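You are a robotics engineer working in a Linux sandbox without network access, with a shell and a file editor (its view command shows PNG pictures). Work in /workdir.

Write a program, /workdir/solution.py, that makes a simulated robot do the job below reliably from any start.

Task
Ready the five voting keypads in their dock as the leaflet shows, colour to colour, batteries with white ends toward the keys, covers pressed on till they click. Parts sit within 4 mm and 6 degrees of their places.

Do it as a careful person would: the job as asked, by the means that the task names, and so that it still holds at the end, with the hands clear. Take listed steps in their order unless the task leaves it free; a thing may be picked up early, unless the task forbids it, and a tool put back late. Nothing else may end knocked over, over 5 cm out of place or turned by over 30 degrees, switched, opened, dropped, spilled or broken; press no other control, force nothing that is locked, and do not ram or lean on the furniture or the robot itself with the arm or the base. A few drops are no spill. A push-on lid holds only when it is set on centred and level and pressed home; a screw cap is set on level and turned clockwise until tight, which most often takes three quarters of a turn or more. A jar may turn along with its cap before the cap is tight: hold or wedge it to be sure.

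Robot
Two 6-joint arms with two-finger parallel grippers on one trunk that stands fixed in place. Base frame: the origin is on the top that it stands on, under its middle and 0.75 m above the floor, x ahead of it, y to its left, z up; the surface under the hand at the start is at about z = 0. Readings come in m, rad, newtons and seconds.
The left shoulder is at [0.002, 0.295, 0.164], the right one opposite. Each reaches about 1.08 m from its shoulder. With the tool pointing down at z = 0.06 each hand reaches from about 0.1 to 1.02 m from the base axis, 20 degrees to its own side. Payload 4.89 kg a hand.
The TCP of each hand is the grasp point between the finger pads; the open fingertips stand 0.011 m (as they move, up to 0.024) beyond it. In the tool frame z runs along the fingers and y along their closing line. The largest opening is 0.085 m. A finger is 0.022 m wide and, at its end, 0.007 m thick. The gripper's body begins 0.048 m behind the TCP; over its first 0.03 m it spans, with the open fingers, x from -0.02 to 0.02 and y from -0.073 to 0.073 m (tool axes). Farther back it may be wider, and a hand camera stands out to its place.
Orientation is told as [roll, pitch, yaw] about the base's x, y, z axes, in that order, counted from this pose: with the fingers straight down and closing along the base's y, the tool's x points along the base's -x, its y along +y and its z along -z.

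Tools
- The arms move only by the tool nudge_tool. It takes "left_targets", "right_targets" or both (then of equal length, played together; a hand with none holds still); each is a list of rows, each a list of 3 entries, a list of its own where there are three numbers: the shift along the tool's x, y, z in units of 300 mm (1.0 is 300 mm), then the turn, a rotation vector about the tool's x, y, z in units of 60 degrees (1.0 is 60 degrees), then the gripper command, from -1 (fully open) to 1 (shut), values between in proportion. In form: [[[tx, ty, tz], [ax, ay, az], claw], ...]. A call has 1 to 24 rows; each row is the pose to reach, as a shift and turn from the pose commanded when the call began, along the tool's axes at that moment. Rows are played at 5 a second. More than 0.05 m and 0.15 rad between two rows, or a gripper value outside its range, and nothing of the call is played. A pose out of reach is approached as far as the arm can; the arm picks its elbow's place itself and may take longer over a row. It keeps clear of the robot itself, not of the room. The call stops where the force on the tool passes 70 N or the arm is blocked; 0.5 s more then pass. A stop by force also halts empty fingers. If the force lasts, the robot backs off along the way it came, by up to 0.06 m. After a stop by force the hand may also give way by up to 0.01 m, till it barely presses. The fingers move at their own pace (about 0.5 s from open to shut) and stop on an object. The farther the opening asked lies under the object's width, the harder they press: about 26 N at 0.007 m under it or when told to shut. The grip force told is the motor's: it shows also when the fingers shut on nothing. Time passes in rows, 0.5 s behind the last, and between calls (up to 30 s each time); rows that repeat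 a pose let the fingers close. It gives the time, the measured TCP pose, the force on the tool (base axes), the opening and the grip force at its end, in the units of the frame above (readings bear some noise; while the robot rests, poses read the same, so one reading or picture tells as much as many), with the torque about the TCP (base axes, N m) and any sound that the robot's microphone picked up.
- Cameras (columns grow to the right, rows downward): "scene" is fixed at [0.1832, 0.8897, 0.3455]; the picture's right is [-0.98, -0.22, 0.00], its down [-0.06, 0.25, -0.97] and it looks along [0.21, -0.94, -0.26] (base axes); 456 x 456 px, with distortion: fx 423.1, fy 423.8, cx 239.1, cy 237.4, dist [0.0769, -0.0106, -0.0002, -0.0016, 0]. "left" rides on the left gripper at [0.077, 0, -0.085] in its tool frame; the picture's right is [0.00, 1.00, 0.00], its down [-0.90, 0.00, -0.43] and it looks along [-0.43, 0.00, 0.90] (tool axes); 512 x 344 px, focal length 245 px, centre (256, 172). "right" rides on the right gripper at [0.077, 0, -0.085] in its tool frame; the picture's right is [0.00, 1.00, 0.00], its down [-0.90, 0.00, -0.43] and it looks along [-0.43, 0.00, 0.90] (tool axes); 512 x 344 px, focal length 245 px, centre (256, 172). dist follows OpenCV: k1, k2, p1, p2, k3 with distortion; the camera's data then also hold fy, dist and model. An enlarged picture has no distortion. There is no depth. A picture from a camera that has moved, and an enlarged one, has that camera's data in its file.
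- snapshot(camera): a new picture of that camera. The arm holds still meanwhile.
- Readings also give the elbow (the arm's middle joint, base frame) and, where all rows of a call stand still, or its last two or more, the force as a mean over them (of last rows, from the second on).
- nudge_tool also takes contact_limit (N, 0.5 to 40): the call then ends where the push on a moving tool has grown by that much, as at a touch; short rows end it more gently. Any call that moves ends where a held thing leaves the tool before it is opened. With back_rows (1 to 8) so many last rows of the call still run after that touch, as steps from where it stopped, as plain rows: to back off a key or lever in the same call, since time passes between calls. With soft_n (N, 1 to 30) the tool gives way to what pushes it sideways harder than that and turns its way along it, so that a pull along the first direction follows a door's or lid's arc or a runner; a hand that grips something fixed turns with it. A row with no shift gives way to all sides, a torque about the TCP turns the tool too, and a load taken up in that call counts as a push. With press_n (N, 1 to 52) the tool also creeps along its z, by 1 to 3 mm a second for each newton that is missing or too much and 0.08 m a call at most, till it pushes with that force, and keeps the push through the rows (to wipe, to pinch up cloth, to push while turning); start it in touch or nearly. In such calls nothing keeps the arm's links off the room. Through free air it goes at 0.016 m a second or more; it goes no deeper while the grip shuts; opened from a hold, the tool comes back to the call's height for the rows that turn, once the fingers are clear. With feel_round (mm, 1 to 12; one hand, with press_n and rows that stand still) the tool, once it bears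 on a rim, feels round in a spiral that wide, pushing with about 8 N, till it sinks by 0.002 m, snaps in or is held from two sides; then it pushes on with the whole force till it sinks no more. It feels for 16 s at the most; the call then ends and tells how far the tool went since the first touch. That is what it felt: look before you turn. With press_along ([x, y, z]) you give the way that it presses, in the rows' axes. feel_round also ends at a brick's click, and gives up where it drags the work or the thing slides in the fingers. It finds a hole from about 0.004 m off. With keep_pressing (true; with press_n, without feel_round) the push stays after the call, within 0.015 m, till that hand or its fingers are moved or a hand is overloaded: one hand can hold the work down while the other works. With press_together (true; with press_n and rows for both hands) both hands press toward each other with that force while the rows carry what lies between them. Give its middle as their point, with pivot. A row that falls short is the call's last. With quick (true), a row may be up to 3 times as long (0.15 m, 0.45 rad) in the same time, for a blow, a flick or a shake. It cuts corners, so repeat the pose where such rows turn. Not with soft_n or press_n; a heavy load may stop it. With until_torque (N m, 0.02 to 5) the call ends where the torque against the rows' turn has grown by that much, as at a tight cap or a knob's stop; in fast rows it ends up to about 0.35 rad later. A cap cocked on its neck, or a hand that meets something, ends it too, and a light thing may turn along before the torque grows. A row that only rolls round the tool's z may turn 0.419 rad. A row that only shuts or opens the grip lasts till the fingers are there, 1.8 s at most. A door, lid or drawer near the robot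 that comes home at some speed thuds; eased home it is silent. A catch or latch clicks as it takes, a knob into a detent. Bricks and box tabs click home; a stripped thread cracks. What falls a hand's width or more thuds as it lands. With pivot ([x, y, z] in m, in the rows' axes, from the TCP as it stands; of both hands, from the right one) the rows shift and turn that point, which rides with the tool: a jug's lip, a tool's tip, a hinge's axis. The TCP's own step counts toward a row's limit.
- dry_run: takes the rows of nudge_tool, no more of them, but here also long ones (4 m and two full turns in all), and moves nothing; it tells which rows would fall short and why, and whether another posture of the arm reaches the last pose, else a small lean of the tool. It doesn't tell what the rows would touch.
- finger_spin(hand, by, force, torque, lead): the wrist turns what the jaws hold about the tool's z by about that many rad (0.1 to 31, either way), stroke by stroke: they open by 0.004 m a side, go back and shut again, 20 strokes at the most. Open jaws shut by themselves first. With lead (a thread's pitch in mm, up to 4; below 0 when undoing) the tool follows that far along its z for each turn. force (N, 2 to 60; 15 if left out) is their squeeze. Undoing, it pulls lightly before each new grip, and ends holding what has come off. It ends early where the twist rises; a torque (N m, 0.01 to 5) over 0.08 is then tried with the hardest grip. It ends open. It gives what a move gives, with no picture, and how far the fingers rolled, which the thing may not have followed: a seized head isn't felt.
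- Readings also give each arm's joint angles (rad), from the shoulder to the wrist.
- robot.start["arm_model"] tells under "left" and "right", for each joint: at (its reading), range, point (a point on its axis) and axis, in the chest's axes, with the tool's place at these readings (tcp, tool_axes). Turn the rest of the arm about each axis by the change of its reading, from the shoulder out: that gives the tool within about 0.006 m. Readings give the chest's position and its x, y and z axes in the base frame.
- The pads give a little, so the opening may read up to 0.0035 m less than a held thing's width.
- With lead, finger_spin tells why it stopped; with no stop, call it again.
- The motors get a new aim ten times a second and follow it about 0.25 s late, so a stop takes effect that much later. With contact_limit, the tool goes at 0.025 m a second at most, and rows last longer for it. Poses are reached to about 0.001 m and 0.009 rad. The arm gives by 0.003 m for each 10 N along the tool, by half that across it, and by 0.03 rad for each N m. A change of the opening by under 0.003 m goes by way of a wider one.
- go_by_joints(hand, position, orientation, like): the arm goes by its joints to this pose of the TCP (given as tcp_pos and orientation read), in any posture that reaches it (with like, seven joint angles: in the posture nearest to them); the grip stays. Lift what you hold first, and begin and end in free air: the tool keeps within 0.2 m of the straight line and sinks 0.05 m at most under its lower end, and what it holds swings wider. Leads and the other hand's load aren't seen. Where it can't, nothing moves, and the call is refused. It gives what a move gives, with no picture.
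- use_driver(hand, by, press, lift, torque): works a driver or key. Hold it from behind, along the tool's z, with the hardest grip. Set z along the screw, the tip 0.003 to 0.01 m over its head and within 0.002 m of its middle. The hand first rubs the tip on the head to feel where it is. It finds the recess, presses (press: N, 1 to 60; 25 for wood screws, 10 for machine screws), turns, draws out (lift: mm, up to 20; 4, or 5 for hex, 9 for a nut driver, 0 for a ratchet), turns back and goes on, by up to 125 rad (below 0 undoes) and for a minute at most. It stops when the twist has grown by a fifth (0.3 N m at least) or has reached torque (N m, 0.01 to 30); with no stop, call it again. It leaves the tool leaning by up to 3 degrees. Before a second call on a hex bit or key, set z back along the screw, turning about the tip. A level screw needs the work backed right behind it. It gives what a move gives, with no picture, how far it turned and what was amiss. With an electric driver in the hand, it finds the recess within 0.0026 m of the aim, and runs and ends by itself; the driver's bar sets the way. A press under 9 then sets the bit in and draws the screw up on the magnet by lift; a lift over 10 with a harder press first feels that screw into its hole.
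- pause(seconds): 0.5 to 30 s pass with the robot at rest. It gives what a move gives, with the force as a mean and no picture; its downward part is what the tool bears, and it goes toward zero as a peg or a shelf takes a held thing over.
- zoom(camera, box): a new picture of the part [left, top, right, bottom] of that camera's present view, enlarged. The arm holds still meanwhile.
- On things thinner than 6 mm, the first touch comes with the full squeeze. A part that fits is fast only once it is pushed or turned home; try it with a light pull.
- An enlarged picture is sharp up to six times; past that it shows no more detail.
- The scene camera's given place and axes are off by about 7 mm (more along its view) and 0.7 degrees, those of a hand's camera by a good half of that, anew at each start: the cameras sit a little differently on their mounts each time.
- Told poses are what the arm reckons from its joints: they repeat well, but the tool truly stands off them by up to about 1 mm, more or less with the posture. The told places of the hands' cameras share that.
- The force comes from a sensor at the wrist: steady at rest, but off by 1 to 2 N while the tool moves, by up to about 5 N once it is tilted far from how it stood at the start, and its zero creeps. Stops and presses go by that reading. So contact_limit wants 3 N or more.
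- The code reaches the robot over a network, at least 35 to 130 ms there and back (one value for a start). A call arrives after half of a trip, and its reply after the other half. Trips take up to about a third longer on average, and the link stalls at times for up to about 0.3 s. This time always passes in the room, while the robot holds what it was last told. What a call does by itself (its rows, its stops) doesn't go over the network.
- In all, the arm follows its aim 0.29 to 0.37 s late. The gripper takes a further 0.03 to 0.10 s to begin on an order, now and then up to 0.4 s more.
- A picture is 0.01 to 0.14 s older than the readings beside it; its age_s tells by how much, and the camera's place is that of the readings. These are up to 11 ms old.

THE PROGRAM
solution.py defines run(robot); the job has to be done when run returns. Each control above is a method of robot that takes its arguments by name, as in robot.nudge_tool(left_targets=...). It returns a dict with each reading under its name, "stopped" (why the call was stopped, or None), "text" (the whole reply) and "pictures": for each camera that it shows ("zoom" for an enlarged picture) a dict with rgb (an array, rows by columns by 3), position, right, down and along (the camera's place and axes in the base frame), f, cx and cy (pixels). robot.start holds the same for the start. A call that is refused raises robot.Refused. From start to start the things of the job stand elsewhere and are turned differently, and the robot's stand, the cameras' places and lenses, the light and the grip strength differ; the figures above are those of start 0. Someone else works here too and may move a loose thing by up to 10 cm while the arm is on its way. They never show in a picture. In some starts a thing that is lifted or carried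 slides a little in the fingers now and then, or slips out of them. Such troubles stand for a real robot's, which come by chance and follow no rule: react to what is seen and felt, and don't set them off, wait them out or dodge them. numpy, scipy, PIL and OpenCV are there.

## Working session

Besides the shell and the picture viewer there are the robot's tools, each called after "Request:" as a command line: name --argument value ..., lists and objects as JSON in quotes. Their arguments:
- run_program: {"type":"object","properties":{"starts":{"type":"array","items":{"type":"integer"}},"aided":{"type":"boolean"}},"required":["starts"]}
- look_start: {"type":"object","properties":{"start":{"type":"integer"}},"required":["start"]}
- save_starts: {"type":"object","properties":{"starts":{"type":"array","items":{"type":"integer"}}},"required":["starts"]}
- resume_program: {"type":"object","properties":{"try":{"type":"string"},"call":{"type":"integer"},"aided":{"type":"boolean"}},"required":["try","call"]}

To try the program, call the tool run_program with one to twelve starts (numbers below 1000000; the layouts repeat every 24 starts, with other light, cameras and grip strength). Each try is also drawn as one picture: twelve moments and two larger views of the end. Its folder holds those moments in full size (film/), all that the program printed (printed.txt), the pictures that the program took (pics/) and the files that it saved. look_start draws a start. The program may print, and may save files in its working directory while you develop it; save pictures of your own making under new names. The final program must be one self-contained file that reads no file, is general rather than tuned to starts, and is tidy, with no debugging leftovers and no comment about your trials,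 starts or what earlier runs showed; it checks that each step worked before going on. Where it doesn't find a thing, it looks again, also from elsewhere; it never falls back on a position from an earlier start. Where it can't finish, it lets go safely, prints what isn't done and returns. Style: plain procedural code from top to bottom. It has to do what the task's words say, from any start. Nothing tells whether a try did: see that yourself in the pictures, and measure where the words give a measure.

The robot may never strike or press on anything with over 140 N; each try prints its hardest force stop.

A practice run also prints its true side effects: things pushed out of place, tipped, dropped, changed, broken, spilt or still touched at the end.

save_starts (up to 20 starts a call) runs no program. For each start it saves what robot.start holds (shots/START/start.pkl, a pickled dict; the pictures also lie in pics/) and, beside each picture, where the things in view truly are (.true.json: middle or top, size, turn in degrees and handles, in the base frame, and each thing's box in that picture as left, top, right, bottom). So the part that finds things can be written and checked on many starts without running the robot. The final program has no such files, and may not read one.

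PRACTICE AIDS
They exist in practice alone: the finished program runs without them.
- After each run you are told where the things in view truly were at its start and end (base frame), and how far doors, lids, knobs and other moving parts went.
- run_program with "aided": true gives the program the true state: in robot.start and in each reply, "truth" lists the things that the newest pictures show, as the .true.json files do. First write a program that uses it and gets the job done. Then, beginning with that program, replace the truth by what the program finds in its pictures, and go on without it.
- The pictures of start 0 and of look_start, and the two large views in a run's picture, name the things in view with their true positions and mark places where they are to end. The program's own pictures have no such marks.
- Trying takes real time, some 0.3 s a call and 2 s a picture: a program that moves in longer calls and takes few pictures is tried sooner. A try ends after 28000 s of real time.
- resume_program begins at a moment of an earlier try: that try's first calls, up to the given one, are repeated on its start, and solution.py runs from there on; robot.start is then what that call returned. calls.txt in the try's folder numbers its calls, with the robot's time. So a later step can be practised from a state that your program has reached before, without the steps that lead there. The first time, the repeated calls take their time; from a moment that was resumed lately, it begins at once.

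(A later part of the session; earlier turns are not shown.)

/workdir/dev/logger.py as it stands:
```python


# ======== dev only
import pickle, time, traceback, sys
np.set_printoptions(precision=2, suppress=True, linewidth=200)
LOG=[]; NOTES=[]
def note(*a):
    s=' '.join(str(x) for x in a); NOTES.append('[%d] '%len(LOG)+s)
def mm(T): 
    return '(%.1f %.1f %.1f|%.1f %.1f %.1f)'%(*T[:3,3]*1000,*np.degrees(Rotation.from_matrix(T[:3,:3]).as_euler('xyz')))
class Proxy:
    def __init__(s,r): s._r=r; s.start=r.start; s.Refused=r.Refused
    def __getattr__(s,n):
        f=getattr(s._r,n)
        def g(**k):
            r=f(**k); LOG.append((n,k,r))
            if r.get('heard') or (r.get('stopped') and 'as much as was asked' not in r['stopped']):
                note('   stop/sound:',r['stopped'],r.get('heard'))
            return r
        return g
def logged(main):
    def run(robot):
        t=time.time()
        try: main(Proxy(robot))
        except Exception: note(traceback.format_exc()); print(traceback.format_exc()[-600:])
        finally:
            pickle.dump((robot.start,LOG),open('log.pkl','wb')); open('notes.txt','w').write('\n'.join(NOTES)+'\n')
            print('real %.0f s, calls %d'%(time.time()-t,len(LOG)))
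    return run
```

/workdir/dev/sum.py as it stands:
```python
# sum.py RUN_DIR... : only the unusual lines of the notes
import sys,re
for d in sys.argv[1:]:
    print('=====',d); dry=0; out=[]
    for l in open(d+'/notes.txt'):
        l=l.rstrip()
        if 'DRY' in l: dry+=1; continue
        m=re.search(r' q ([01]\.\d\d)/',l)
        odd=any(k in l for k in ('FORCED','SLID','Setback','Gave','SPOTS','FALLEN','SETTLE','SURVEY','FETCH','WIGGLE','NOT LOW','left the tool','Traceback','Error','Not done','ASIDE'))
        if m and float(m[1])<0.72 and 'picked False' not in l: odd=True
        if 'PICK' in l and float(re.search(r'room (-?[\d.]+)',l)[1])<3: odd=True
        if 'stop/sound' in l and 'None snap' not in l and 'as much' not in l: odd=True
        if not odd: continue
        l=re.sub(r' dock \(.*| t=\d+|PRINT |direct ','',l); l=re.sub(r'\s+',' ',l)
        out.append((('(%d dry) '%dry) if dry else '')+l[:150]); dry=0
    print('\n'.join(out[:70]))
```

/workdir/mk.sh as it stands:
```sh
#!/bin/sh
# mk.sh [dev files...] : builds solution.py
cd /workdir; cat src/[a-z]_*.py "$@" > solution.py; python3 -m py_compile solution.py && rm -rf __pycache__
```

```bash
cd /workdir; python3 dev/sum.py runs/025_start172 runs/025_start179 runs/025_start189 runs/025_start192 | grep -v "room 3\.[0-9]" | cut -c1-140
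```

```text
===== runs/025_start172
(1 dry) [80] Setback: the blue keypad is not where it was.
[83] SPOTS keypad blue [[277. 371. 20.]]
[89] FALLEN keypad blue ('(273.7 381.9 7.5|-0.1 0.4 -88.9)', '0.97') q 0.97/60
(7 dry) [170] WIGGLE 0.0015 [0.45 0.09 8.8 ] [-1.8 -2. 3.6] tipz 20.9
[181] FORCED DROP in dock frame [ 59.36 -112.51] 0.06590744455013647
[181] Setback: the battery slipped out.
[184] SPOTS battery teal [[397. -37. 20.]
[188] FALLEN battery teal ('(400.4 -37.7 17.5|-1.2 0.2 2.1)', '0.63') q 0.63/60
[193] SLID (60.2 -107.5 18.7|-1.3 0.0 1.9)
[196] SPOTS battery teal [[263.11 -38.03 20. ]]
[200] FALLEN battery teal ('(271.2 -39.1 17.7|-0.2 -0.4 0.9)', '0.94') q 0.96/60
[312] FORCED DROP in dock frame [ 35.81 -36.67] 3.0282647661920166
[312] Setback: the battery slipped out.
[315] SPOTS battery teal [[381. 37. 20.]]
[319] FALLEN battery teal ('(377.2 34.2 17.7|0.0 0.6 175.1)', '0.80') q 0.80/60
[323] SLID (37.3 -35.6 18.6|0.1 0.8 174.8)
[326] SPOTS battery teal [[272.33 27.24 20. ]]
[330] FALLEN battery teal ('(271.8 26.0 18.1|-0.0 1.7 -171.8)', '0.94') q 0.94/60
[363] FORCED DROP in dock frame [ 60.67 -34.67] 3.034161349949844
[363] Setback: the battery slipped out.
[366] SPOTS battery teal [[405. 33. 20.]]
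[370] FALLEN battery teal ('(401.0 34.5 18.3|0.3 -1.6 -179.0)', '0.82') q 0.82/60
[375] SLID (61.0 -35.4 19.2|0.4 -1.5 -179.2)
[378] SPOTS battery teal [[271.29 33.15 20. ]]
[382] FALLEN battery teal ('(270.4 31.8 17.9|-0.1 -0.8 -179.4)', '0.86') q 0.88/60
[415] FORCED DROP in dock frame [-43.43 107.49] 0.06337897041383217
[415] Setback: the battery slipped out.
[418] SPOTS battery teal [[287. 177. 20.]
[423] FALLEN battery teal ('(296.4 176.1 17.1|-0.1 -0.9 4.1)', '0.76') q 0.76/60
[427] SLID (-43.0 106.7 17.6|-0.2 -1.0 3.8)
[430] SPOTS battery teal [[259. 177. 20.]
[434] FALLEN battery teal ('(269.8 177.6 18.5|0.1 -1.8 1.0)', '0.67') q 0.67/60
===== runs/025_start179
[115] WIGGLE 0.0015 [-0.05 0.1 9.1 ] [-0.2 2. 3.3] tipz 19.7
[158] FORCED DROP in dock frame [ 11.55 -33.96] 0.06183529516561073
[158] Setback: the battery slipped out.
[162] SPOTS battery teal [[293. -13. 20.]]
[166] FALLEN battery teal ('(296.0 -10.9 17.8|-0.0 1.1 -0.2)', '0.88') q 0.88/60
[171] SLID (11.2 -32.3 17.8|-0.0 0.9 -0.0)
[176] SPOTS battery teal [[209. -9. 20.]]
[182] FALLEN battery teal ('(214.3 -11.8 17.6|0.0 0.9 -0.0)', '1.00') q 1.00/60
[300] FORCED DROP in dock frame [ -5.56 -112.74] 0.02730366867421219
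[300] Setback: the battery slipped out.
[305] SPOTS battery teal [[276.63 -92.07 20. ]]
[309] FALLEN battery teal ('(279.7 -91.7 18.2|0.5 0.4 1.6)', '0.94') q 0.96/60
[314] SLID (-4.9 -113.1 18.1|0.5 0.2 1.8)
[319] SPOTS battery teal [[203. -89. 20.]]
[325] FALLEN battery teal ('(214.9 -89.4 18.3|0.0 0.9 0.1)', '0.88') q 0.88/60
[358] FORCED DROP in dock frame [ -45.36 -113.01] 3.117753099232111
[358] Setback: the battery slipped out.
[363] SPOTS battery teal [[245. -89. 20.]
[367] FALLEN battery teal ('(240.1 -92.0 18.9|-0.6 0.4 178.2)', '0.96') q 0.98/60
[371] SLID (-44.4 -113.5 18.7|-0.6 0.7 178.4)
[376] SPOTS battery teal [[219. -89. 20.]
[381] FALLEN battery teal ('(215.5 -91.8 18.5|-0.2 -0.1 179.5)', '0.71') q 0.88/60
[424] FORCED DROP in dock frame [ 50.46 -108.34] 3.2285576000005833
[424] Setback: the battery slipped out.
[427] SPOTS battery teal [[ 343. -91. 20.]
[431] FALLEN battery teal ('(332.3 -93.9 18.6|-0.1 2.1 179.9)', '0.71') q 0.71/60
[436] SLID (47.8 -115.1 18.8|-0.1 2.3 -179.9)
[441] SPOTS battery teal [[215. -95. 20.]
[447] FALLEN battery teal ('(214.9 -93.6 18.2|-0.1 -1.3 -179.6)', '0.73') q 0.92/60
[575] PICK red cover -> ('red', 0) right cost 8.2 room 4.7 FETCH (279.8 -431.3 3.6|15.2 -2.4 7.1) grip (0.0 2.5 22.0|180.0 0.0 -90.0)
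(1 dry) [577] PICK blue cover -> ('blue', 0) left cost 9.1 room 5.4 FETCH (179.6 -252.5 5.0|-17.6 -0.8 86.8) grip (0.0 0.0 22.0|180.0 0.0 -9
[592] ASIDE
[621] PICK red cover -> ('red', 0) right cost 11.2 room 6.6 FETCH (279.8 -431.3 3.6|15.2 -2.4 7.1) grip (0.0 -5.0 22.0|180.0 0.0 -90.0)
(1 dry) [629] PICK red cover -> ('red', 0) right cost 11.5 room 4.7 FETCH (279.8 -431.3 3.6|15.2 -2.4 7.1) grip (0.0 2.5 22.0|180.0 0.0 90.0
(1 dry) [631] PICK red cover -> ('red', 0) right cost 11.8 room 6.6 FETCH (279.8 -431.3 3.6|15.2 -2.4 7.1) grip (0.0 -5.0 22.0|180.0 0.0 90.
(1 dry) [633] PICK red cover -> ('red', 0) right cost 12.0 room 6.2 FETCH (279.8 -431.3 3.6|15.2 -2.4 7.1) grip (-0.0 -2.0 22.4|-180.0 14.3 
[642] ASIDE
===== runs/025_start189
[70] WIGGLE 0.0015 [-0.23 -0.69 8.8 ] [-0.8 -0.5 3.2] tipz 20.7
[114] WIGGLE 0.0015 [ 0.35 -0.77 8.5 ] [-0.1 0.6 3.6] tipz 19.6
[151] FORCED DROP in dock frame [ -0.58 -40.39] 3.073281657275082
[151] Setback: the battery slipped out.
[156] SPOTS battery teal [[ 269. 51. 20. ]
[160] FALLEN battery teal ('(266.0 55.6 18.0|-0.4 0.0 87.4)', '0.84') q 0.84/60
[167] SLID (-1.2 -39.8 18.8|-0.5 0.0 176.5)
[174] SPOTS battery teal [[263. 121. 20.]
[178] FALLEN battery teal ('(265.2 123.2 17.6|0.1 0.0 90.7)', '0.92') q 0.94/60
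[296] FORCED DROP in dock frame [-31.33 35.42] -0.11302584095298415
[296] Setback: the battery slipped out.
[299] SPOTS battery teal [[340.38 96.99 20. ]
[303] FALLEN battery teal ('(341.4 87.8 17.7|0.7 1.9 -96.3)', '0.71') q 0.76/60
[306] SLID (-32.2 36.0 18.6|0.8 1.9 -7.2)
[309] SPOTS battery teal [[339.86 134.67 20. ]
[313] FALLEN battery teal ('(340.2 124.8 16.8|-0.2 -1.2 -91.5)', '0.88') q 0.88/60
[343] FORCED DROP in dock frame [ 51.34 -114.71] 0.0014568581084557358
[343] Setback: the battery slipped out.
[350] SPOTS battery teal [[189. 11. 20.]
[356] FALLEN battery teal ('(191.3 0.8 17.3|-0.3 -0.1 -89.0)', '0.82') q 0.82/60
[363] SLID (52.4 -115.3 18.0|-0.2 -0.1 0.1)
[370] SPOTS battery teal [[189. 135. 20. ]
[376] FALLEN battery teal ('(190.9 121.5 17.1|-0.3 -3.8 -88.4)', '0.94') q 0.94/60
(1 dry) [411] FORCED DROP in dock frame [ 19.74 109.2 ] 0.021770630922720247
[411] Setback: the battery slipped out.
[414] SPOTS battery teal [[417. 45. 20.]
[418] FALLEN battery teal ('(414.5 37.8 17.9|-0.0 0.5 -87.9)', '0.71') q 0.71/60
[422] SLID (18.8 108.3 19.0|0.1 0.4 1.3)
[425] SPOTS battery teal [[415. 133. 20.]]
[429] FALLEN battery teal ('(415.8 125.9 17.0|0.0 -2.8 -90.3)', '0.82') q 0.90/60
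(6 dry) [473] inhand [-0.2 0.33 0.11 0. 6.45 0.16] q 0.71/51
[485] PICK battery -> ('orange', -1) right cost 9.5 room 4.4 FETCH (597.3 -416.5 -0.0|0.0 -0.0 99.7) grip (0.0 -9.5 27.0|180.0 0.0 -90.0)
[492] ASIDE
===== runs/025_start192
[121] stop/sound: stopped in row 3 (left hand): the held thing left the tool; the commanded pose is now the measured one None
[121] Setback: the blue keypad slipped out.
[124] SPOTS keypad blue [[322.48 300.75 20. ]]
[128] FALLEN keypad blue ('(325.4 312.5 8.0|-0.6 0.3 -85.1)', '0.99') q 0.99/60
[154] FORCED DROP in dock frame [ 54.1 -40.82] 3.022851163884187
[154] Setback: the battery slipped out.
[157] SPOTS battery teal [[377. 47. 20.]]
[161] FALLEN battery teal ('(386.7 50.3 18.0|0.0 0.7 17.1)', '0.90') q 0.90/60
[167] SLID (54.5 -36.8 18.0|-0.0 0.7 -169.4)
[171] SPOTS battery teal [[509. 67. 20.]]
[175] FALLEN battery teal ('(508.8 65.6 18.0|0.0 0.5 7.6)', '1.00') q 1.00/60
[229] stop/sound: stopped in row 15 (left hand): the held thing left the tool; the commanded pose is now the measured one None
[229] Setback: the battery slipped out.
[232] SPOTS battery teal [[ 383.56 -322.02 20. ]]
[236] FALLEN battery teal ('(386.9 -316.9 8.9|0.0 -0.2 62.1)', '1.00') q 1.00/60
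[305] FORCED DROP in dock frame [ 21.23 108.19] 0.05132408795005647
[305] Setback: the battery slipped out.
[308] SPOTS battery teal [[ 445. -89. 20. ]
[312] FALLEN battery teal ('(436.1 -90.1 17.8|0.0 -1.5 -170.9)', '0.82') q 0.84/60
[317] SLID (21.5 108.3 17.8|0.0 -1.6 2.6)
[320] SPOTS battery teal [[ 539. -81. 20.]
[324] FALLEN battery teal ('(526.4 -82.2 18.2|-0.1 -0.5 -173.4)', '0.82') q 0.86/60
[357] FORCED DROP in dock frame [46.67 35.93] -0.012894467053988098
[357] Setback: the battery slipped out.
[361] SPOTS battery teal [[413. -17. 20.]]
[365] FALLEN battery teal ('(402.2 -20.3 17.0|0.0 1.5 -173.8)', '0.57') q 0.57/60
[370] SLID (47.1 35.1 17.0|0.1 1.5 -0.3)
[374] SPOTS battery teal [[530.77 -7.85 20. ]]
[378] FALLEN battery teal ('(517.7 -10.5 17.7|-0.0 -1.2 -176.5)', '0.84') q 0.84/60
[406] FORCED DROP in dock frame [-52.13 -39.62] 3.231691069162497
[406] Setback: the battery slipped out.
[409] SPOTS battery teal [[481. 63. 20.]]
[413] FALLEN battery teal ('(491.9 65.0 17.3|-0.2 1.5 11.9)', '0.73') q 0.73/60
[416] SLID (-51.7 -39.5 17.2|-0.2 1.6 -174.7)
[420] SPOTS battery teal [[499. 63. 20.]]
[424] FALLEN battery teal ('(508.8 65.5 17.1|-0.0 1.4 6.5)', '0.71') q 0.71/60
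[462] PICK battery -> ('orange', -1) right cost 5.8 room 2.1 (433.5 -363.6 8.0|0.0 -0.0 -86.9) grip (-14.0 0.0 28.5|180.0 0.0 180.0)
[540] stop/sound: stopped in row 10 (right hand): the held thing left the tool; the commanded pose is now the measured one None
[540] Setback: the orange cover slipped out.
[543] SPOTS cover orange [[471. -99. 20.]]
[547] FALLEN cover orange ('(481.7 -100.2 33.6|-33.7 2.1 -0.6)', '0.70') q 0.70/30
[547] PICK orange cover -> ('orange', 0) right cost 7.9 room 4.8 FETCH fallen (481.7 -100.2 33.6|-33.7 2.1 -0.6) grip (0.0 0.0 22.0|180.0 0.
[553] ASIDE
[554] stop/sound: stopped in row 7 (right hand): the held thing left the tool; the commanded pose is now the measured one None
[554] Setback: the orange cover slipped out.
[557] SPOTS cover orange [[ 494.61 -100.3 20. ]]
[561] FALLEN cover orange ('(505.6 -107.6 24.7|-13.1 3.4 -28.1)', '0.89') q 0.89/30
(2 dry) [602] stop/sound: stopped in row 6 (left hand): the held thing left the tool; the commanded pose is now the measured one None
[602] Setback: the red cover slipped out.
[605] SPOTS cover red [[ 372.3 -153.48 20. ]]
[609] FALLEN cover red ('(376.3 -148.8 17.6|39.5 1.1 -83.1)', '0.48') q 0.48/30
[609] PICK red cover -> ('red', 0) left cost 7.5 room 6.7 FETCH fallen (376.3 -148.8 17.6|39.5 1.1 -83.1) grip (0.0 0.0 20.2|180.0 0.0 -90.0
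[615] ASIDE
```

```bash
cd /workdir && ./mk.sh && python3 dev/names.py; ./mk.sh dev/logger.py dev/trace.py
```

```text
undefined []
unused ['run']
```

View /workdir/runs/025_start192/film.png

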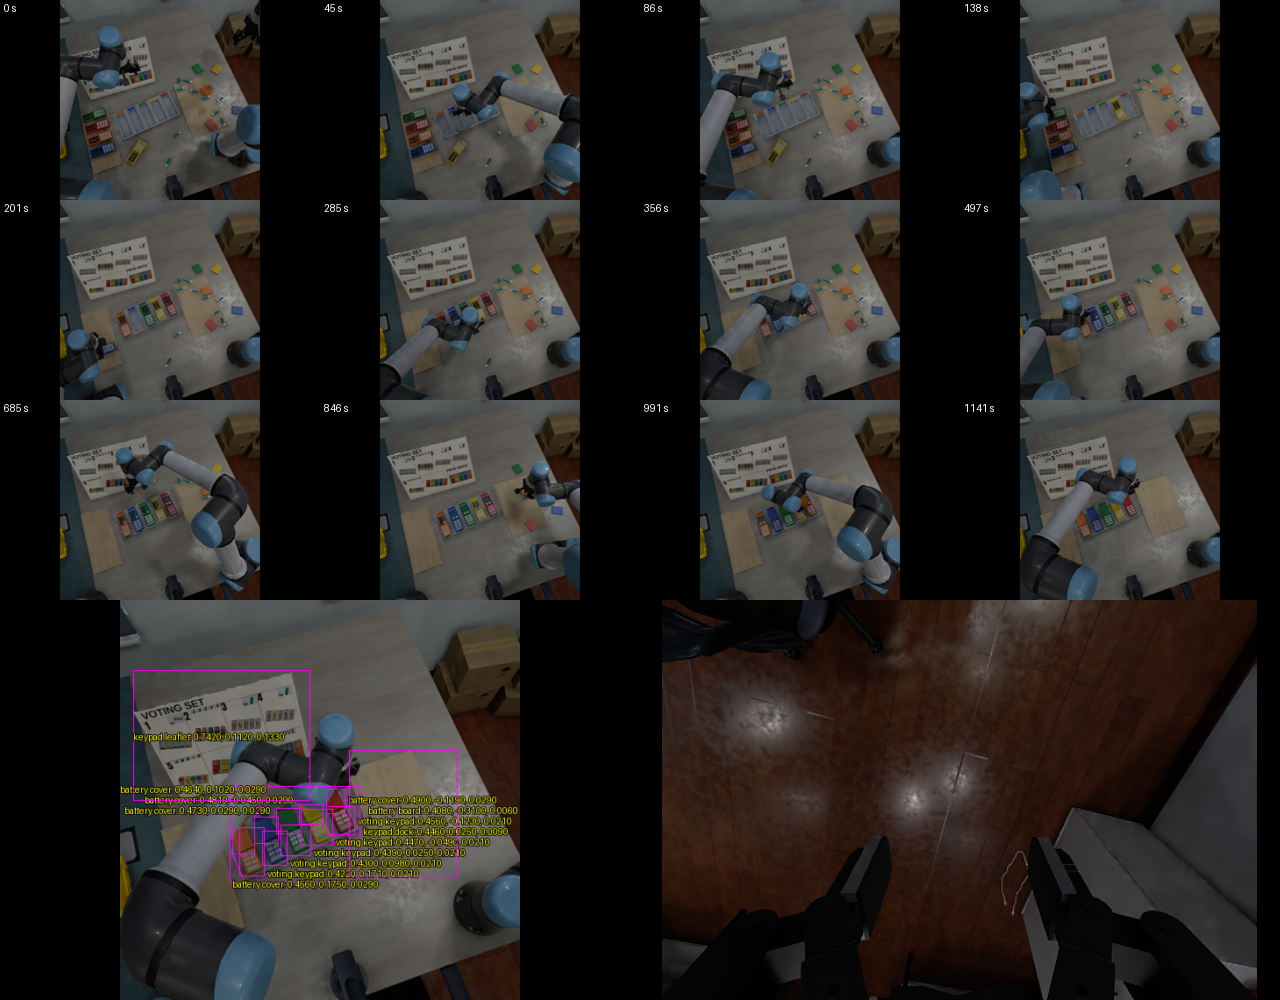

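Request:
run_program --starts '[193,194,195,196,197,198,199,200,201,202,203,204]'

```text
start 193: the program ran to its end; ended at 829 s after 583 calls; force stops 0; side effects: none; picture: runs/026_start193/film.png
truly, at the start (base frame, m): keypad dock middle [0.29, 0.12, 0.009], turned -90.0 degrees; voting keypad middle [0.435, 0.412, 0.021], turned -88.0 degrees; voting keypad middle [0.093, 0.243, 0.013], turned 5.0 degrees; voting keypad middle [0.507, 0.415, 0.021], turned -88.0 degrees; voting keypad middle [0.291, 0.408, 0.021], turned -88.0 degrees; voting keypad middle [0.439, 0.151, 0.013], turned -76.0 degrees; battery middle [0.155, -0.058, 0.007], turned -84.0 degrees; battery middle [0.388, -0.109, 0.015], turned 41.0 degrees; battery cover middle [0.275, -0.224, 0.013], turned -128.0 degrees; battery middle [0.555, -0.138, 0.011], turned 155.0 degrees; battery middle [0.105, -0.172, 0.007], turned -93.0 degrees; battery cover middle [0.503, -0.255, 0.013], turned -179.0 degrees; battery middle [0.249, -0.122, 0.015], turned -140.0 degrees; battery middle [0.451, -0.132, 0.015], turned -105.0 degrees; battery cover middle [0.327, -0.341, 0.011], turned 75.0 degrees; battery middle [0.323, -0.178, 0.015], turned -85.0 degrees
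truly, at the end (base frame, m): keypad dock middle [0.29, 0.12, 0.009], turned -90.0 degrees; voting keypad middle [0.297, 0.268, 0.021], turned 0.0 degrees; voting keypad middle [0.298, 0.194, 0.021], turned 0.0 degrees; voting keypad middle [0.298, 0.12, 0.021], turned 0.0 degrees; voting keypad middle [0.298, 0.046, 0.021], turned 0.0 degrees; voting keypad middle [0.297, -0.028, 0.021], turned 0.0 degrees; battery middle [0.264, 0.111, 0.02], turned 0.0 degrees; battery cover middle [0.263, 0.268, 0.029], turned -180.0 degrees; battery middle [0.264, 0.055, 0.02], turned -1.0 degrees; battery middle [0.264, 0.037, 0.02], turned 0.0 degrees; battery middle [0.264, 0.185, 0.02], turned 0.0 degrees; battery cover middle [0.264, 0.12, 0.029], turned 0.0 degrees; battery cover middle [0.264, 0.046, 0.029], turned 0.0 degrees; battery middle [0.263, -0.019, 0.02], turned 0.0 degrees; battery cover middle [0.263, -0.028, 0.029], turned 0.0 degrees; battery board middle [0.358, -0.21, 0.006], turned -90.0 degrees
Setback: the green keypad slipped out.
Setback: the green keypad is not where it was.
Setback: the battery slipped out.
Setback: the right arm was held up.
Setback: the battery slipped out.
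Setback: the battery was not gripped.
All five keypads are ready in their dock.
real 1100 s, calls 583

start 194: the program ran to its end; ended at 784 s after 491 calls; force stops 0; side effects: none; picture: runs/026_start194/film.png
truly, at the start (base frame, m): keypad dock middle [0.34, 0.07, 0.009], turned -90.0 degrees; voting keypad middle [0.483, 0.225, 0.017], turned 89.0 degrees; voting keypad middle [0.141, 0.154, 0.013], turned -4.0 degrees; voting keypad middle [0.552, 0.365, 0.021], turned -90.0 degrees; voting keypad middle [0.194, 0.355, 0.018], turned -153.0 degrees; voting keypad middle [0.408, 0.365, 0.021], turned -90.0 degrees; battery middle [0.185, 0.036, 0.007], turned 5.0 degrees; battery middle [0.556, -0.041, 0.007], turned -30.0 degrees; battery cover middle [0.177, -0.071, 0.005], turned -169.0 degrees; battery middle [0.544, -0.318, 0.015], turned 105.0 degrees; battery middle [0.547, 0.125, 0.007], turned -48.0 degrees; battery cover middle [0.655, -0.174, 0.005], turned -60.0 degrees; battery middle [0.316, -0.294, 0.015], turned 48.0 degrees; battery middle [0.494, -0.045, 0.007], turned -104.0 degrees; battery cover middle [0.408, -0.334, 0.013], turned -90.0 degrees; battery middle [0.379, -0.42, 0.007], turned -14.0 degrees
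truly, at the end (base frame, m): keypad dock middle [0.341, 0.07, 0.009], turned -90.0 degrees; voting keypad middle [0.349, 0.218, 0.021], turned 0.0 degrees; voting keypad middle [0.349, 0.144, 0.021], turned 0.0 degrees; voting keypad middle [0.348, 0.07, 0.021], turned 0.0 degrees; voting keypad middle [0.348, -0.004, 0.021], turned 0.0 degrees; voting keypad middle [0.348, -0.077, 0.021], turned 0.0 degrees; battery middle [0.314, 0.005, 0.02], turned 0.0 degrees; battery cover middle [0.315, 0.218, 0.029], turned -180.0 degrees; battery middle [0.314, 0.06, 0.02], turned 0.0 degrees; battery middle [0.315, 0.153, 0.02], turned 1.0 degrees; battery cover middle [0.315, 0.144, 0.029], turned -180.0 degrees; battery middle [0.315, 0.227, 0.02], turned -1.0 degrees; battery cover middle [0.314, 0.07, 0.029], turned 180.0 degrees; battery cover middle [0.314, -0.004, 0.029], turned 180.0 degrees; battery middle [0.314, -0.087, 0.02], turned 0.0 degrees; battery middle [0.314, -0.068, 0.02], turned 0.0 degrees
Setback: the yellow keypad was not gripped.
Setback: the battery slipped out.
Setback: the right arm was held up.
All five keypads are ready in their dock.
real 1073 s, calls 491

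start 195: the program ran to its end; ended at 747 s after 453 calls; force stops 0; side effects: none; picture: runs/026_start195/film.png
truly, at the start (base frame, m): keypad dock middle [0.34, 0.07, 0.009], turned -90.0 degrees; voting keypad middle [0.525, 0.097, 0.013], turned -126.0 degrees; voting keypad middle [0.145, 0.244, 0.013], turned 84.0 degrees; voting keypad middle [0.535, 0.301, 0.022], turned -82.0 degrees; voting keypad middle [0.32, 0.368, 0.021], turned -88.0 degrees; voting keypad middle [0.391, 0.371, 0.021], turned -88.0 degrees; battery middle [0.578, -0.117, 0.007], turned -155.0 degrees; battery middle [0.189, 0.089, 0.007], turned -77.0 degrees; battery cover middle [0.336, -0.334, 0.013], turned -90.0 degrees; battery middle [0.655, -0.177, 0.007], turned -170.0 degrees; battery middle [0.443, -0.181, 0.015], turned -157.0 degrees; battery cover middle [0.557, -0.188, 0.013], turned -108.0 degrees; battery middle [0.583, -0.039, 0.007], turned -161.0 degrees; battery middle [0.475, -0.28, 0.015], turned 101.0 degrees; battery cover middle [0.408, -0.334, 0.013], turned -90.0 degrees; battery middle [0.359, -0.21, 0.015], turned -1.0 degrees
truly, at the end (base frame, m): keypad dock middle [0.34, 0.07, 0.009], turned -90.0 degrees; voting keypad middle [0.348, 0.217, 0.021], turned 0.0 degrees; voting keypad middle [0.348, 0.144, 0.021], turned 0.0 degrees; voting keypad middle [0.348, 0.07, 0.021], turned 0.0 degrees; voting keypad middle [0.347, -0.004, 0.021], turned 0.0 degrees; voting keypad middle [0.348, -0.077, 0.021], turned 0.0 degrees; battery cover middle [0.314, 0.217, 0.029], turned 180.0 degrees; battery middle [0.314, -0.087, 0.02], turned 0.0 degrees; battery middle [0.314, 0.135, 0.02], turned 0.0 degrees; battery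 cover middle [0.314, 0.144, 0.029], turned -180.0 degrees; battery middle [0.313, 0.005, 0.02], turned 0.0 degrees; battery middle [0.314, -0.068, 0.02], turned 0.0 degrees; battery cover middle [0.314, 0.07, 0.029], turned 180.0 degrees; battery cover middle [0.313, -0.004, 0.029], turned 0.0 degrees; battery cover middle [0.314, -0.077, 0.029], turned 0.0 degrees; battery board middle [0.408, -0.26, 0.006], turned -90.0 degrees
All five keypads are ready in their dock.
real 1090 s, calls 453

start 196: the program ran to its end; ended at 697 s after 434 calls; force stops 0; side effects: none; picture: runs/026_start196/film.png
truly, at the start (base frame, m): keypad dock middle [0.34, 0.07, 0.009], turned -90.0 degrees; voting keypad middle [0.48, 0.365, 0.021], turned -90.0 degrees; voting keypad middle [0.164, 0.196, 0.013], turned 82.0 degrees; voting keypad middle [0.519, 0.21, 0.013], turned 23.0 degrees; voting keypad middle [0.336, 0.365, 0.021], turned -90.0 degrees; voting keypad middle [0.408, 0.365, 0.021], turned -90.0 degrees; battery middle [0.531, -0.448, 0.007], turned 34.0 degrees; battery middle [0.181, 0.091, 0.007], turned 180.0 degrees; battery cover middle [0.419, -0.465, 0.005], turned 176.0 degrees; battery middle [0.651, -0.3, 0.007], turned 55.0 degrees; battery middle [0.311, -0.299, 0.015], turned -81.0 degrees; battery cover middle [0.599, -0.215, 0.011], turned -67.0 degrees; battery middle [0.573, -0.305, 0.015], turned -39.0 degrees; battery middle [0.156, -0.037, 0.007], turned -14.0 degrees; battery cover middle [0.531, -0.084, 0.005], turned 28.0 degrees; battery middle [0.639, -0.381, 0.007], turned 50.0 degrees
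truly, at the end (base frame, m): keypad dock middle [0.34, 0.07, 0.009], turned -90.0 degrees; voting keypad middle [0.348, 0.218, 0.021], turned 0.0 degrees; voting keypad middle [0.348, 0.144, 0.021], turned 0.0 degrees; voting keypad middle [0.348, 0.07, 0.021], turned 0.0 degrees; voting keypad middle [0.348, -0.005, 0.021], turned 0.0 degrees; voting keypad middle [0.348, -0.078, 0.021], turned 0.0 degrees; battery cover middle [0.314, 0.218, 0.029], turned 0.0 degrees; battery cover middle [0.314, 0.144, 0.029], turned 180.0 degrees; battery middle [0.314, 0.209, 0.02], turned 0.0 degrees; battery cover middle [0.314, 0.07, 0.029], turned 0.0 degrees; battery middle [0.314, 0.228, 0.02], turned 0.0 degrees; battery cover middle [0.314, -0.005, 0.029], turned 180.0 degrees; battery cover middle [0.314, -0.078, 0.029], turned -180.0 degrees; keypad board middle [0.408, 0.365, 0.004], turned -90.0 degrees
All five keypads are ready in their dock.
real 1000 s, calls 434

start 197: the program ran to its end; ended at 775 s after 482 calls; force stops 0; side effects: none; picture: runs/026_start197/film.png
truly, at the start (base frame, m): keypad dock middle [0.34, 0.07, 0.009], turned -90.0 degrees; voting keypad middle [0.454, 0.369, 0.021], turned -84.0 degrees; voting keypad middle [0.254, 0.409, 0.021], turned -103.0 degrees; voting keypad middle [0.635, 0.358, 0.018], turned -24.0 degrees; voting keypad middle [0.337, 0.358, 0.021], turned -88.0 degrees; voting keypad middle [0.173, 0.194, 0.013], turned -78.0 degrees; battery middle [0.532, -0.132, 0.007], turned -175.0 degrees; battery middle [0.652, -0.284, 0.007], turned -169.0 degrees; battery cover middle [0.403, -0.326, 0.013], turned -14.0 degrees; battery middle [0.319, -0.299, 0.015], turned 24.0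 degrees; battery middle [0.524, 0.123, 0.007], turned -158.0 degrees; battery cover middle [0.315, -0.454, 0.005], turned -98.0 degrees; battery middle [0.492, -0.072, 0.007], turned 80.0 degrees; battery middle [0.39, -0.444, 0.007], turned 59.0 degrees; battery cover middle [0.153, -0.211, 0.005], turned -81.0 degrees; battery middle [0.641, -0.353, 0.007], turned 50.0 degrees
truly, at the end (base frame, m): keypad dock middle [0.34, 0.07, 0.009], turned -90.0 degrees; voting keypad middle [0.348, 0.218, 0.021], turned 0.0 degrees; voting keypad middle [0.348, 0.07, 0.021], turned 0.0 degrees; voting keypad middle [0.348, -0.004, 0.021], turned 0.0 degrees; voting keypad middle [0.347, -0.079, 0.021], turned 0.0 degrees; battery cover middle [0.314, 0.218, 0.029], turned 180.0 degrees; battery middle [0.314, 0.079, 0.02], turned 0.0 degrees; battery middle [0.314, 0.005, 0.02], turned 0.0 degrees; battery cover middle [0.314, 0.07, 0.029], turned -180.0 degrees; battery cover middle [0.314, -0.004, 0.029], turned -180.0 degrees; battery middle [0.314, -0.014, 0.02], turned -1.0 degrees; battery middle [0.314, 0.06, 0.02], turned 0.0 degrees; battery cover middle [0.313, -0.078, 0.029], turned 180.0 degrees; battery board middle [0.408, -0.26, 0.006], turned -90.0 degrees; keypad board middle [0.409, 0.361, 0.004], turned -88.0 degrees; keypad leaflet middle [0.75, 0.069, 0.133], turned -81.0 degrees
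Setback: the battery was not gripped.
Setback: the battery slipped out.
All five keypads are ready in their dock.
real 1051 s, calls 482

start 198: the program ran to its end; ended at 797 s after 469 calls; force stops 0; side effects: none; picture: runs/026_start198/film.png
truly, at the start (base frame, m): keypad dock middle [0.339, 0.118, 0.009], turned -95.0 degrees; voting keypad middle [0.48, 0.415, 0.021], turned -90.0 degrees; voting keypad middle [0.233, 0.484, 0.021], turned -57.0 degrees; voting keypad middle [0.552, 0.415, 0.021], turned -90.0 degrees; voting keypad middle [0.336, 0.415, 0.021], turned -90.0 degrees; voting keypad middle [0.408, 0.415, 0.021], turned -90.0 degrees; battery middle [0.514, -0.052, 0.007], turned -175.0 degrees; battery cover middle [0.145, -0.171, 0.005], turned -145.0 degrees; battery middle [0.498, 0.148, 0.007], turned -98.0 degrees; battery middle [0.524, -0.239, 0.015], turned 4.0 degrees; battery cover middle [0.496, -0.008, 0.005], turned 74.0 degrees; battery middle [0.582, -0.026, 0.007], turned 173.0 degrees; battery middle [0.517, -0.344, 0.012], turned 115.0 degrees; battery cover middle [0.393, -0.405, 0.005], turned 175.0 degrees; battery middle [0.259, -0.281, 0.015], turned -63.0 degrees; battery middle [0.148, 0.042, 0.007], turned -171.0 degrees
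truly, at the end (base frame, m): keypad dock middle [0.339, 0.118, 0.009], turned -95.0 degrees; voting keypad middle [0.359, 0.266, 0.021], turned -5.0 degrees; voting keypad middle [0.353, 0.191, 0.021], turned -5.0 degrees; voting keypad middle [0.347, 0.117, 0.021], turned -5.0 degrees; voting keypad middle [0.341, 0.044, 0.021], turned -5.0 degrees; voting keypad middle [0.335, -0.03, 0.021], turned -5.0 degrees; battery middle [0.3, -0.037, 0.02], turned -4.0 degrees; battery cover middle [0.325, 0.269, 0.029], turned 175.0 degrees; battery middle [0.32, 0.204, 0.02], turned -4.0 degrees; battery cover middle [0.319, 0.194, 0.029], turned -5.0 degrees; battery middle [0.302, -0.018, 0.02], turned -4.0 degrees; battery cover middle [0.313, 0.12, 0.029], turned -5.0 degrees; battery cover middle [0.307, 0.047, 0.029], turned 175.0 degrees; battery cover middle [0.301, -0.027, 0.029], turned -5.0 degrees; battery board middle [0.408, -0.21, 0.006], turned -90.0 degrees
Setback: the battery is not where it was.
All five keypads are ready in their dock.
real 1122 s, calls 469

start 199: the program ran to its end; ended at 638 s after 415 calls; force stops 0; side effects: none; picture: runs/026_start199/film.png
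truly, at the start (base frame, m): keypad dock middle [0.344, 0.084, 0.009], turned -90.0 degrees; voting keypad middle [0.48, 0.365, 0.021], turned -90.0 degrees; voting keypad middle [0.12, 0.157, 0.013], turned -78.0 degrees; voting keypad middle [0.552, 0.365, 0.021], turned -90.0 degrees; voting keypad middle [0.525, 0.114, 0.013], turned -115.0 degrees; voting keypad middle [0.408, 0.365, 0.021], turned -90.0 degrees; battery middle [0.528, 0.0, 0.007], turned 40.0 degrees; battery middle [0.097, -0.24, 0.007], turned -72.0 degrees; battery cover middle [0.498, -0.451, 0.005], turned -81.0 degrees; battery middle [0.128, -0.171, 0.007], turned -176.0 degrees; battery middle [0.644, -0.163, 0.007], turned 6.0 degrees; battery cover middle [0.332, -0.484, 0.005], turned -88.0 degrees; battery middle [0.293, -0.349, 0.015], turned 15.0 degrees; battery middle [0.237, -0.164, 0.015], turned -81.0 degrees; battery cover middle [0.65, -0.243, 0.005], turned -11.0 degrees; battery middle [0.351, -0.308, 0.015], turned 6.0 degrees
truly, at the end (base frame, m): keypad dock middle [0.344, 0.084, 0.009], turned -90.0 degrees; voting keypad middle [0.351, 0.232, 0.021], turned 0.0 degrees; voting keypad middle [0.351, 0.158, 0.021], turned 0.0 degrees; voting keypad middle [0.351, 0.084, 0.021], turned 0.0 degrees; voting keypad middle [0.352, 0.01, 0.021], turned 0.0 degrees; voting keypad middle [0.352, -0.065, 0.021], turned 0.0 degrees; battery middle [0.318, -0.055, 0.02], turned 1.0 degrees; battery cover middle [0.317, 0.232, 0.029], turned -180.0 degrees; battery cover middle [0.317, 0.158, 0.029], turned -180.0 degrees; battery cover middle [0.317, 0.084, 0.029], turned 180.0 degrees; battery middle [0.318, 0.001, 0.02], turned 0.0 degrees; battery middle [0.318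, 0.02, 0.02], turned 0.0 degrees; battery cover middle [0.318, 0.01, 0.029], turned 0.0 degrees; battery cover middle [0.318, -0.065, 0.029], turned 0.0 degrees; battery board middle [0.408, -0.26, 0.006], turned -90.0 degrees; keypad board middle [0.408, 0.365, 0.004], turned -90.0 degrees
All five keypads are ready in their dock.
real 903 s, calls 415

start 200: the program ran to its end; ended at 742 s after 496 calls; force stops 0; side effects: none; picture: runs/026_start200/film.png
truly, at the start (base frame, m): keypad dock middle [0.343, 0.024, 0.009], turned -90.0 degrees; voting keypad middle [0.48, 0.315, 0.021], turned -90.0 degrees; voting keypad middle [0.296, 0.375, 0.021], turned -156.0 degrees; voting keypad middle [0.592, 0.319, 0.02], turned -42.0 degrees; voting keypad middle [0.159, 0.204, 0.013], turned 108.0 degrees; voting keypad middle [0.408, 0.315, 0.021], turned -90.0 degrees; battery middle [0.165, -0.033, 0.007], turned -37.0 degrees; battery cover middle [0.185, -0.238, 0.005], turned 136.0 degrees; battery middle [0.493, 0.093, 0.007], turned 126.0 degrees; battery middle [0.552, -0.043, 0.007], turned -89.0 degrees; battery cover middle [0.484, -0.446, 0.011], turned -116.0 degrees; battery middle [0.518, -0.355, 0.015], turned -122.0 degrees; battery middle [0.558, -0.121, 0.007], turned -121.0 degrees; battery cover middle [0.327, -0.433, 0.012], turned 177.0 degrees; battery middle [0.601, -0.492, 0.007], turned 5.0 degrees; battery middle [0.174, -0.156, 0.007], turned 173.0 degrees
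truly, at the end (base frame, m): keypad dock middle [0.343, 0.024, 0.009], turned -90.0 degrees; voting keypad middle [0.35, 0.172, 0.021], turned 0.0 degrees; voting keypad middle [0.35, 0.097, 0.021], turned 0.0 degrees; voting keypad middle [0.35, 0.024, 0.021], turned 0.0 degrees; voting keypad middle [0.351, -0.051, 0.021], turned 0.0 degrees; voting keypad middle [0.351, -0.124, 0.021], turned 0.0 degrees; battery cover middle [0.316, 0.172, 0.029], turned 0.0 degrees; battery middle [0.317, -0.042, 0.02], turned 1.0 degrees; battery middle [0.316, 0.107, 0.02], turned 0.0 degrees; battery cover middle [0.316, 0.097, 0.029], turned -180.0 degrees; battery middle [0.316, 0.014, 0.02], turned 0.0 degrees; battery middle [0.316, 0.033, 0.02], turned 0.0 degrees; battery cover middle [0.316, 0.024, 0.029], turned 0.0 degrees; battery cover middle [0.317, -0.051, 0.029], turned -180.0 degrees; battery cover middle [0.317, -0.124, 0.029], turned 0.0 degrees; keypad board middle [0.408, 0.315, 0.004], turned -90.0 degrees
Setback: the battery slipped out.
Setback: the right arm was held up.
All five keypads are ready in their dock.
real 1063 s, calls 496

start 201: the program ran to its end; ended at 753 s after 476 calls; force stops 0; side effects: none; picture: runs/026_start201/film.png
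truly, at the start (base frame, m): keypad dock middle [0.329, 0.061, 0.009], turned -92.0 degrees; voting keypad middle [0.477, 0.366, 0.021], turned -92.0 degrees; voting keypad middle [0.193, 0.354, 0.018], turned -59.0 degrees; voting keypad middle [0.552, 0.33, 0.021], turned 94.0 degrees; voting keypad middle [0.333, 0.37, 0.021], turned -92.0 degrees; voting keypad middle [0.405, 0.368, 0.021], turned -92.0 degrees; battery middle [0.53, -0.071, 0.007], turned -177.0 degrees; battery middle [0.651, -0.327, 0.007], turned 80.0 degrees; battery cover middle [0.339, -0.396, 0.01], turned -19.0 degrees; battery middle [0.466, 0.116, 0.007], turned 33.0 degrees; battery middle [0.449, -0.069, 0.007], turned 101.0 degrees; battery cover middle [0.607, -0.222, 0.011], turned 154.0 degrees; battery middle [0.576, -0.349, 0.015], turned 84.0 degrees; battery cover middle [0.253, -0.233, 0.013], turned 81.0 degrees; battery middle [0.236, -0.167, 0.015], turned -152.0 degrees; battery middle [0.524, 0.04, 0.007], turned -175.0 degrees
truly, at the end (base frame, m): keypad dock middle [0.329, 0.061, 0.009], turned -92.0 degrees; voting keypad middle [0.342, 0.209, 0.021], turned -2.0 degrees; voting keypad middle [0.338, 0.135, 0.021], turned -3.0 degrees; voting keypad middle [0.336, 0.06, 0.021], turned -2.0 degrees; voting keypad middle [0.333, -0.012, 0.021], turned -2.0 degrees; voting keypad middle [0.329, -0.088, 0.021], turned -2.0 degrees; battery middle [0.303, 0.071, 0.02], turned -3.0 degrees; battery middle [0.309, 0.22, 0.02], turned -3.0 degrees; battery cover middle [0.308, 0.211, 0.029], turned 178.0 degrees; battery middle [0.308, 0.201, 0.02], turned -2.0 degrees; battery cover middle [0.304, 0.137, 0.029], turned -3.0 degrees; battery cover middle [0.302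, 0.062, 0.029], turned -2.0 degrees; battery middle [0.299, -0.02, 0.02], turned -2.0 degrees; battery cover middle [0.299, -0.011, 0.029], turned 178.0 degrees; battery middle [0.304, 0.127, 0.02], turned -3.0 degrees; battery cover middle [0.295, -0.086, 0.029], turned 178.0 degrees
All five keypads are ready in their dock.
real 1063 s, calls 476

start 202: the program ran to its end; ended at 711 s after 444 calls; force stops 0; side effects: none; picture: runs/026_start202/film.png
truly, at the start (base frame, m): keypad dock middle [0.34, 0.07, 0.009], turned -90.0 degrees; voting keypad middle [0.584, 0.113, 0.013], turned 90.0 degrees; voting keypad middle [0.146, 0.211, 0.013], turned -126.0 degrees; voting keypad middle [0.481, 0.331, 0.021], turned -88.0 degrees; voting keypad middle [0.326, 0.368, 0.021], turned -92.0 degrees; voting keypad middle [0.398, 0.366, 0.021], turned -92.0 degrees; battery middle [0.169, -0.017, 0.007], turned 17.0 degrees; battery middle [0.266, -0.179, 0.016], turned -124.0 degrees; battery cover middle [0.171, -0.083, 0.005], turned 10.0 degrees; battery middle [0.498, -0.321, 0.015], turned 108.0 degrees; battery middle [0.586, -0.084, 0.007], turned 16.0 degrees; battery cover middle [0.549, -0.453, 0.005], turned 169.0 degrees; battery middle [0.652, -0.237, 0.007], turned -40.0 degrees; battery middle [0.166, 0.044, 0.007], turned 49.0 degrees; battery cover middle [0.273, -0.276, 0.013], turned 71.0 degrees; battery middle [0.274, -0.407, 0.007], turned 150.0 degrees
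truly, at the end (base frame, m): keypad dock middle [0.34, 0.07, 0.009], turned -90.0 degrees; voting keypad middle [0.348, 0.218, 0.021], turned 0.0 degrees; voting keypad middle [0.348, 0.144, 0.021], turned 0.0 degrees; voting keypad middle [0.347, 0.069, 0.021], turned 0.0 degrees; voting keypad middle [0.348, -0.005, 0.021], turned 0.0 degrees; voting keypad middle [0.348, -0.077, 0.021], turned 0.0 degrees; battery cover middle [0.314, 0.218, 0.029], turned 0.0 degrees; battery middle [0.314, 0.135, 0.02], turned 0.0 degrees; battery cover middle [0.314, 0.144, 0.029], turned 0.0 degrees; battery cover middle [0.313, 0.069, 0.029], turned 0.0 degrees; battery middle [0.314, 0.154, 0.02], turned 0.0 degrees; battery cover middle [0.314, -0.005, 0.029], turned 180.0 degrees; battery middle [0.313, 0.079, 0.02], turned -1.0 degrees; battery middle [0.314, 0.005, 0.02], turned 0.0 degrees; battery cover middle [0.314, -0.077, 0.029], turned 180.0 degrees; keypad board middle [0.398, 0.366, 0.004], turned -92.0 degrees
All five keypads are ready in their dock.
real 1018 s, calls 444

start 203: the program ran to its end; ended at 771 s after 521 calls; force stops 0; side effects: none; picture: runs/026_start203/film.png
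truly, at the start (base frame, m): keypad dock middle [0.285, 0.022, 0.009], turned -90.0 degrees; voting keypad middle [0.496, 0.295, 0.021], turned 71.0 degrees; voting keypad middle [0.067, 0.133, 0.013], turned 122.0 degrees; voting keypad middle [0.473, 0.157, 0.013], turned -175.0 degrees; voting keypad middle [0.366, 0.319, 0.021], turned -89.0 degrees; battery middle [0.158, 0.04, 0.007], turned -64.0 degrees; battery middle [0.116, -0.07, 0.007], turned 102.0 degrees; battery cover middle [0.28, -0.43, 0.012], turned -173.0 degrees; battery middle [0.431, -0.059, 0.007], turned 54.0 degrees; battery middle [0.548, -0.317, 0.012], turned 168.0 degrees; battery cover middle [0.602, -0.397, 0.005], turned 4.0 degrees; battery middle [0.398, -0.244, 0.015], turned 77.0 degrees; battery middle [0.117, -0.181, 0.007], turned 16.0 degrees; battery cover middle [0.528, -0.508, 0.005], turned 134.0 degrees; battery middle [0.207, -0.402, 0.015], turned -24.0 degrees; battery middle [0.43, -0.147, 0.007], turned -149.0 degrees
truly, at the end (base frame, m): keypad dock middle [0.285, 0.022, 0.009], turned -90.0 degrees; voting keypad middle [0.292, 0.17, 0.021], turned 0.0 degrees; voting keypad middle [0.292, 0.096, 0.021], turned 0.0 degrees; voting keypad middle [0.292, 0.021, 0.021], turned 0.0 degrees; voting keypad middle [0.292, -0.052, 0.021], turned 0.0 degrees; voting keypad middle [0.292, -0.126, 0.021], turned 0.0 degrees; battery middle [0.258, 0.179, 0.02], turned 0.0 degrees; battery cover middle [0.258, 0.17, 0.029], turned -180.0 degrees; battery middle [0.258, 0.105, 0.02], turned 0.0 degrees; battery cover middle [0.258, 0.096, 0.029], turned 0.0 degrees; battery middle [0.258, 0.086, 0.02], turned -1.0 degrees; battery middle [0.258, 0.16, 0.02],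 turned 0.0 degrees; battery cover middle [0.258, 0.022, 0.029], turned 0.0 degrees; battery middle [0.258, -0.116, 0.02], turned 0.0 degrees; battery cover middle [0.258, -0.052, 0.029], turned 180.0 degrees; battery middle [0.258, -0.043, 0.02], turned 0.0 degrees
All five keypads are ready in their dock.
real 1115 s, calls 521

start 204: the program ran to its end; ended at 763 s after 532 calls; force stops 0; side effects: none; picture: runs/026_start204/film.png
truly, at the start (base frame, m): keypad dock middle [0.29, 0.12, 0.009], turned -90.0 degrees; voting keypad middle [0.43, 0.415, 0.021], turned -90.0 degrees; voting keypad middle [0.146, 0.24, 0.013], turned 79.0 degrees; voting keypad middle [0.502, 0.415, 0.021], turned -90.0 degrees; voting keypad middle [0.465, 0.226, 0.013], turned 43.0 degrees; voting keypad middle [0.358, 0.415, 0.021], turned -90.0 degrees; battery middle [0.269, -0.166, 0.015], turned 176.0 degrees; battery middle [0.274, -0.243, 0.015], turned 92.0 degrees; battery cover middle [0.164, -0.164, 0.011], turned -103.0 degrees; battery middle [0.342, -0.441, 0.007], turned -143.0 degrees; battery middle [0.417, -0.082, 0.012], turned 87.0 degrees; battery cover middle [0.597, -0.125, 0.005], turned 172.0 degrees; battery middle [0.463, 0.007, 0.007], turned -112.0 degrees; battery middle [0.137, 0.085, 0.007], turned 93.0 degrees; battery cover middle [0.391, -0.257, 0.013], turned 36.0 degrees; battery middle [0.612, -0.305, 0.007], turned -135.0 degrees
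truly, at the end (base frame, m): keypad dock middle [0.29, 0.12, 0.009], turned -90.0 degrees; voting keypad middle [0.298, 0.267, 0.021], turned 0.0 degrees; voting keypad middle [0.298, 0.194, 0.021], turned 0.0 degrees; voting keypad middle [0.298, 0.12, 0.021], turned 0.0 degrees; voting keypad middle [0.297, 0.046, 0.021], turned 0.0 degrees; voting keypad middle [0.298, -0.028, 0.021], turned 0.0 degrees; battery middle [0.263, 0.036, 0.02], turned 0.0 degrees; battery cover middle [0.264, 0.267, 0.029], turned 180.0 degrees; battery middle [0.263, 0.055, 0.02], turned -1.0 degrees; battery cover middle [0.264, 0.194, 0.029], turned 0.0 degrees; battery cover middle [0.264, 0.12, 0.029], turned 0.0 degrees; battery cover middle [0.263, 0.046, 0.029], turned 0.0 degrees; battery cover middle [0.264, -0.028, 0.029], turned 0.0 degrees; battery board middle [0.358, -0.21, 0.006], turned -90.0 degrees; keypad board middle [0.358, 0.415, 0.004], turned -90.0 degrees; keypad leaflet middle [0.702, 0.157, 0.133], turned -90.0 degrees
All five keypads are ready in their dock.
real 1138 s, calls 532
```

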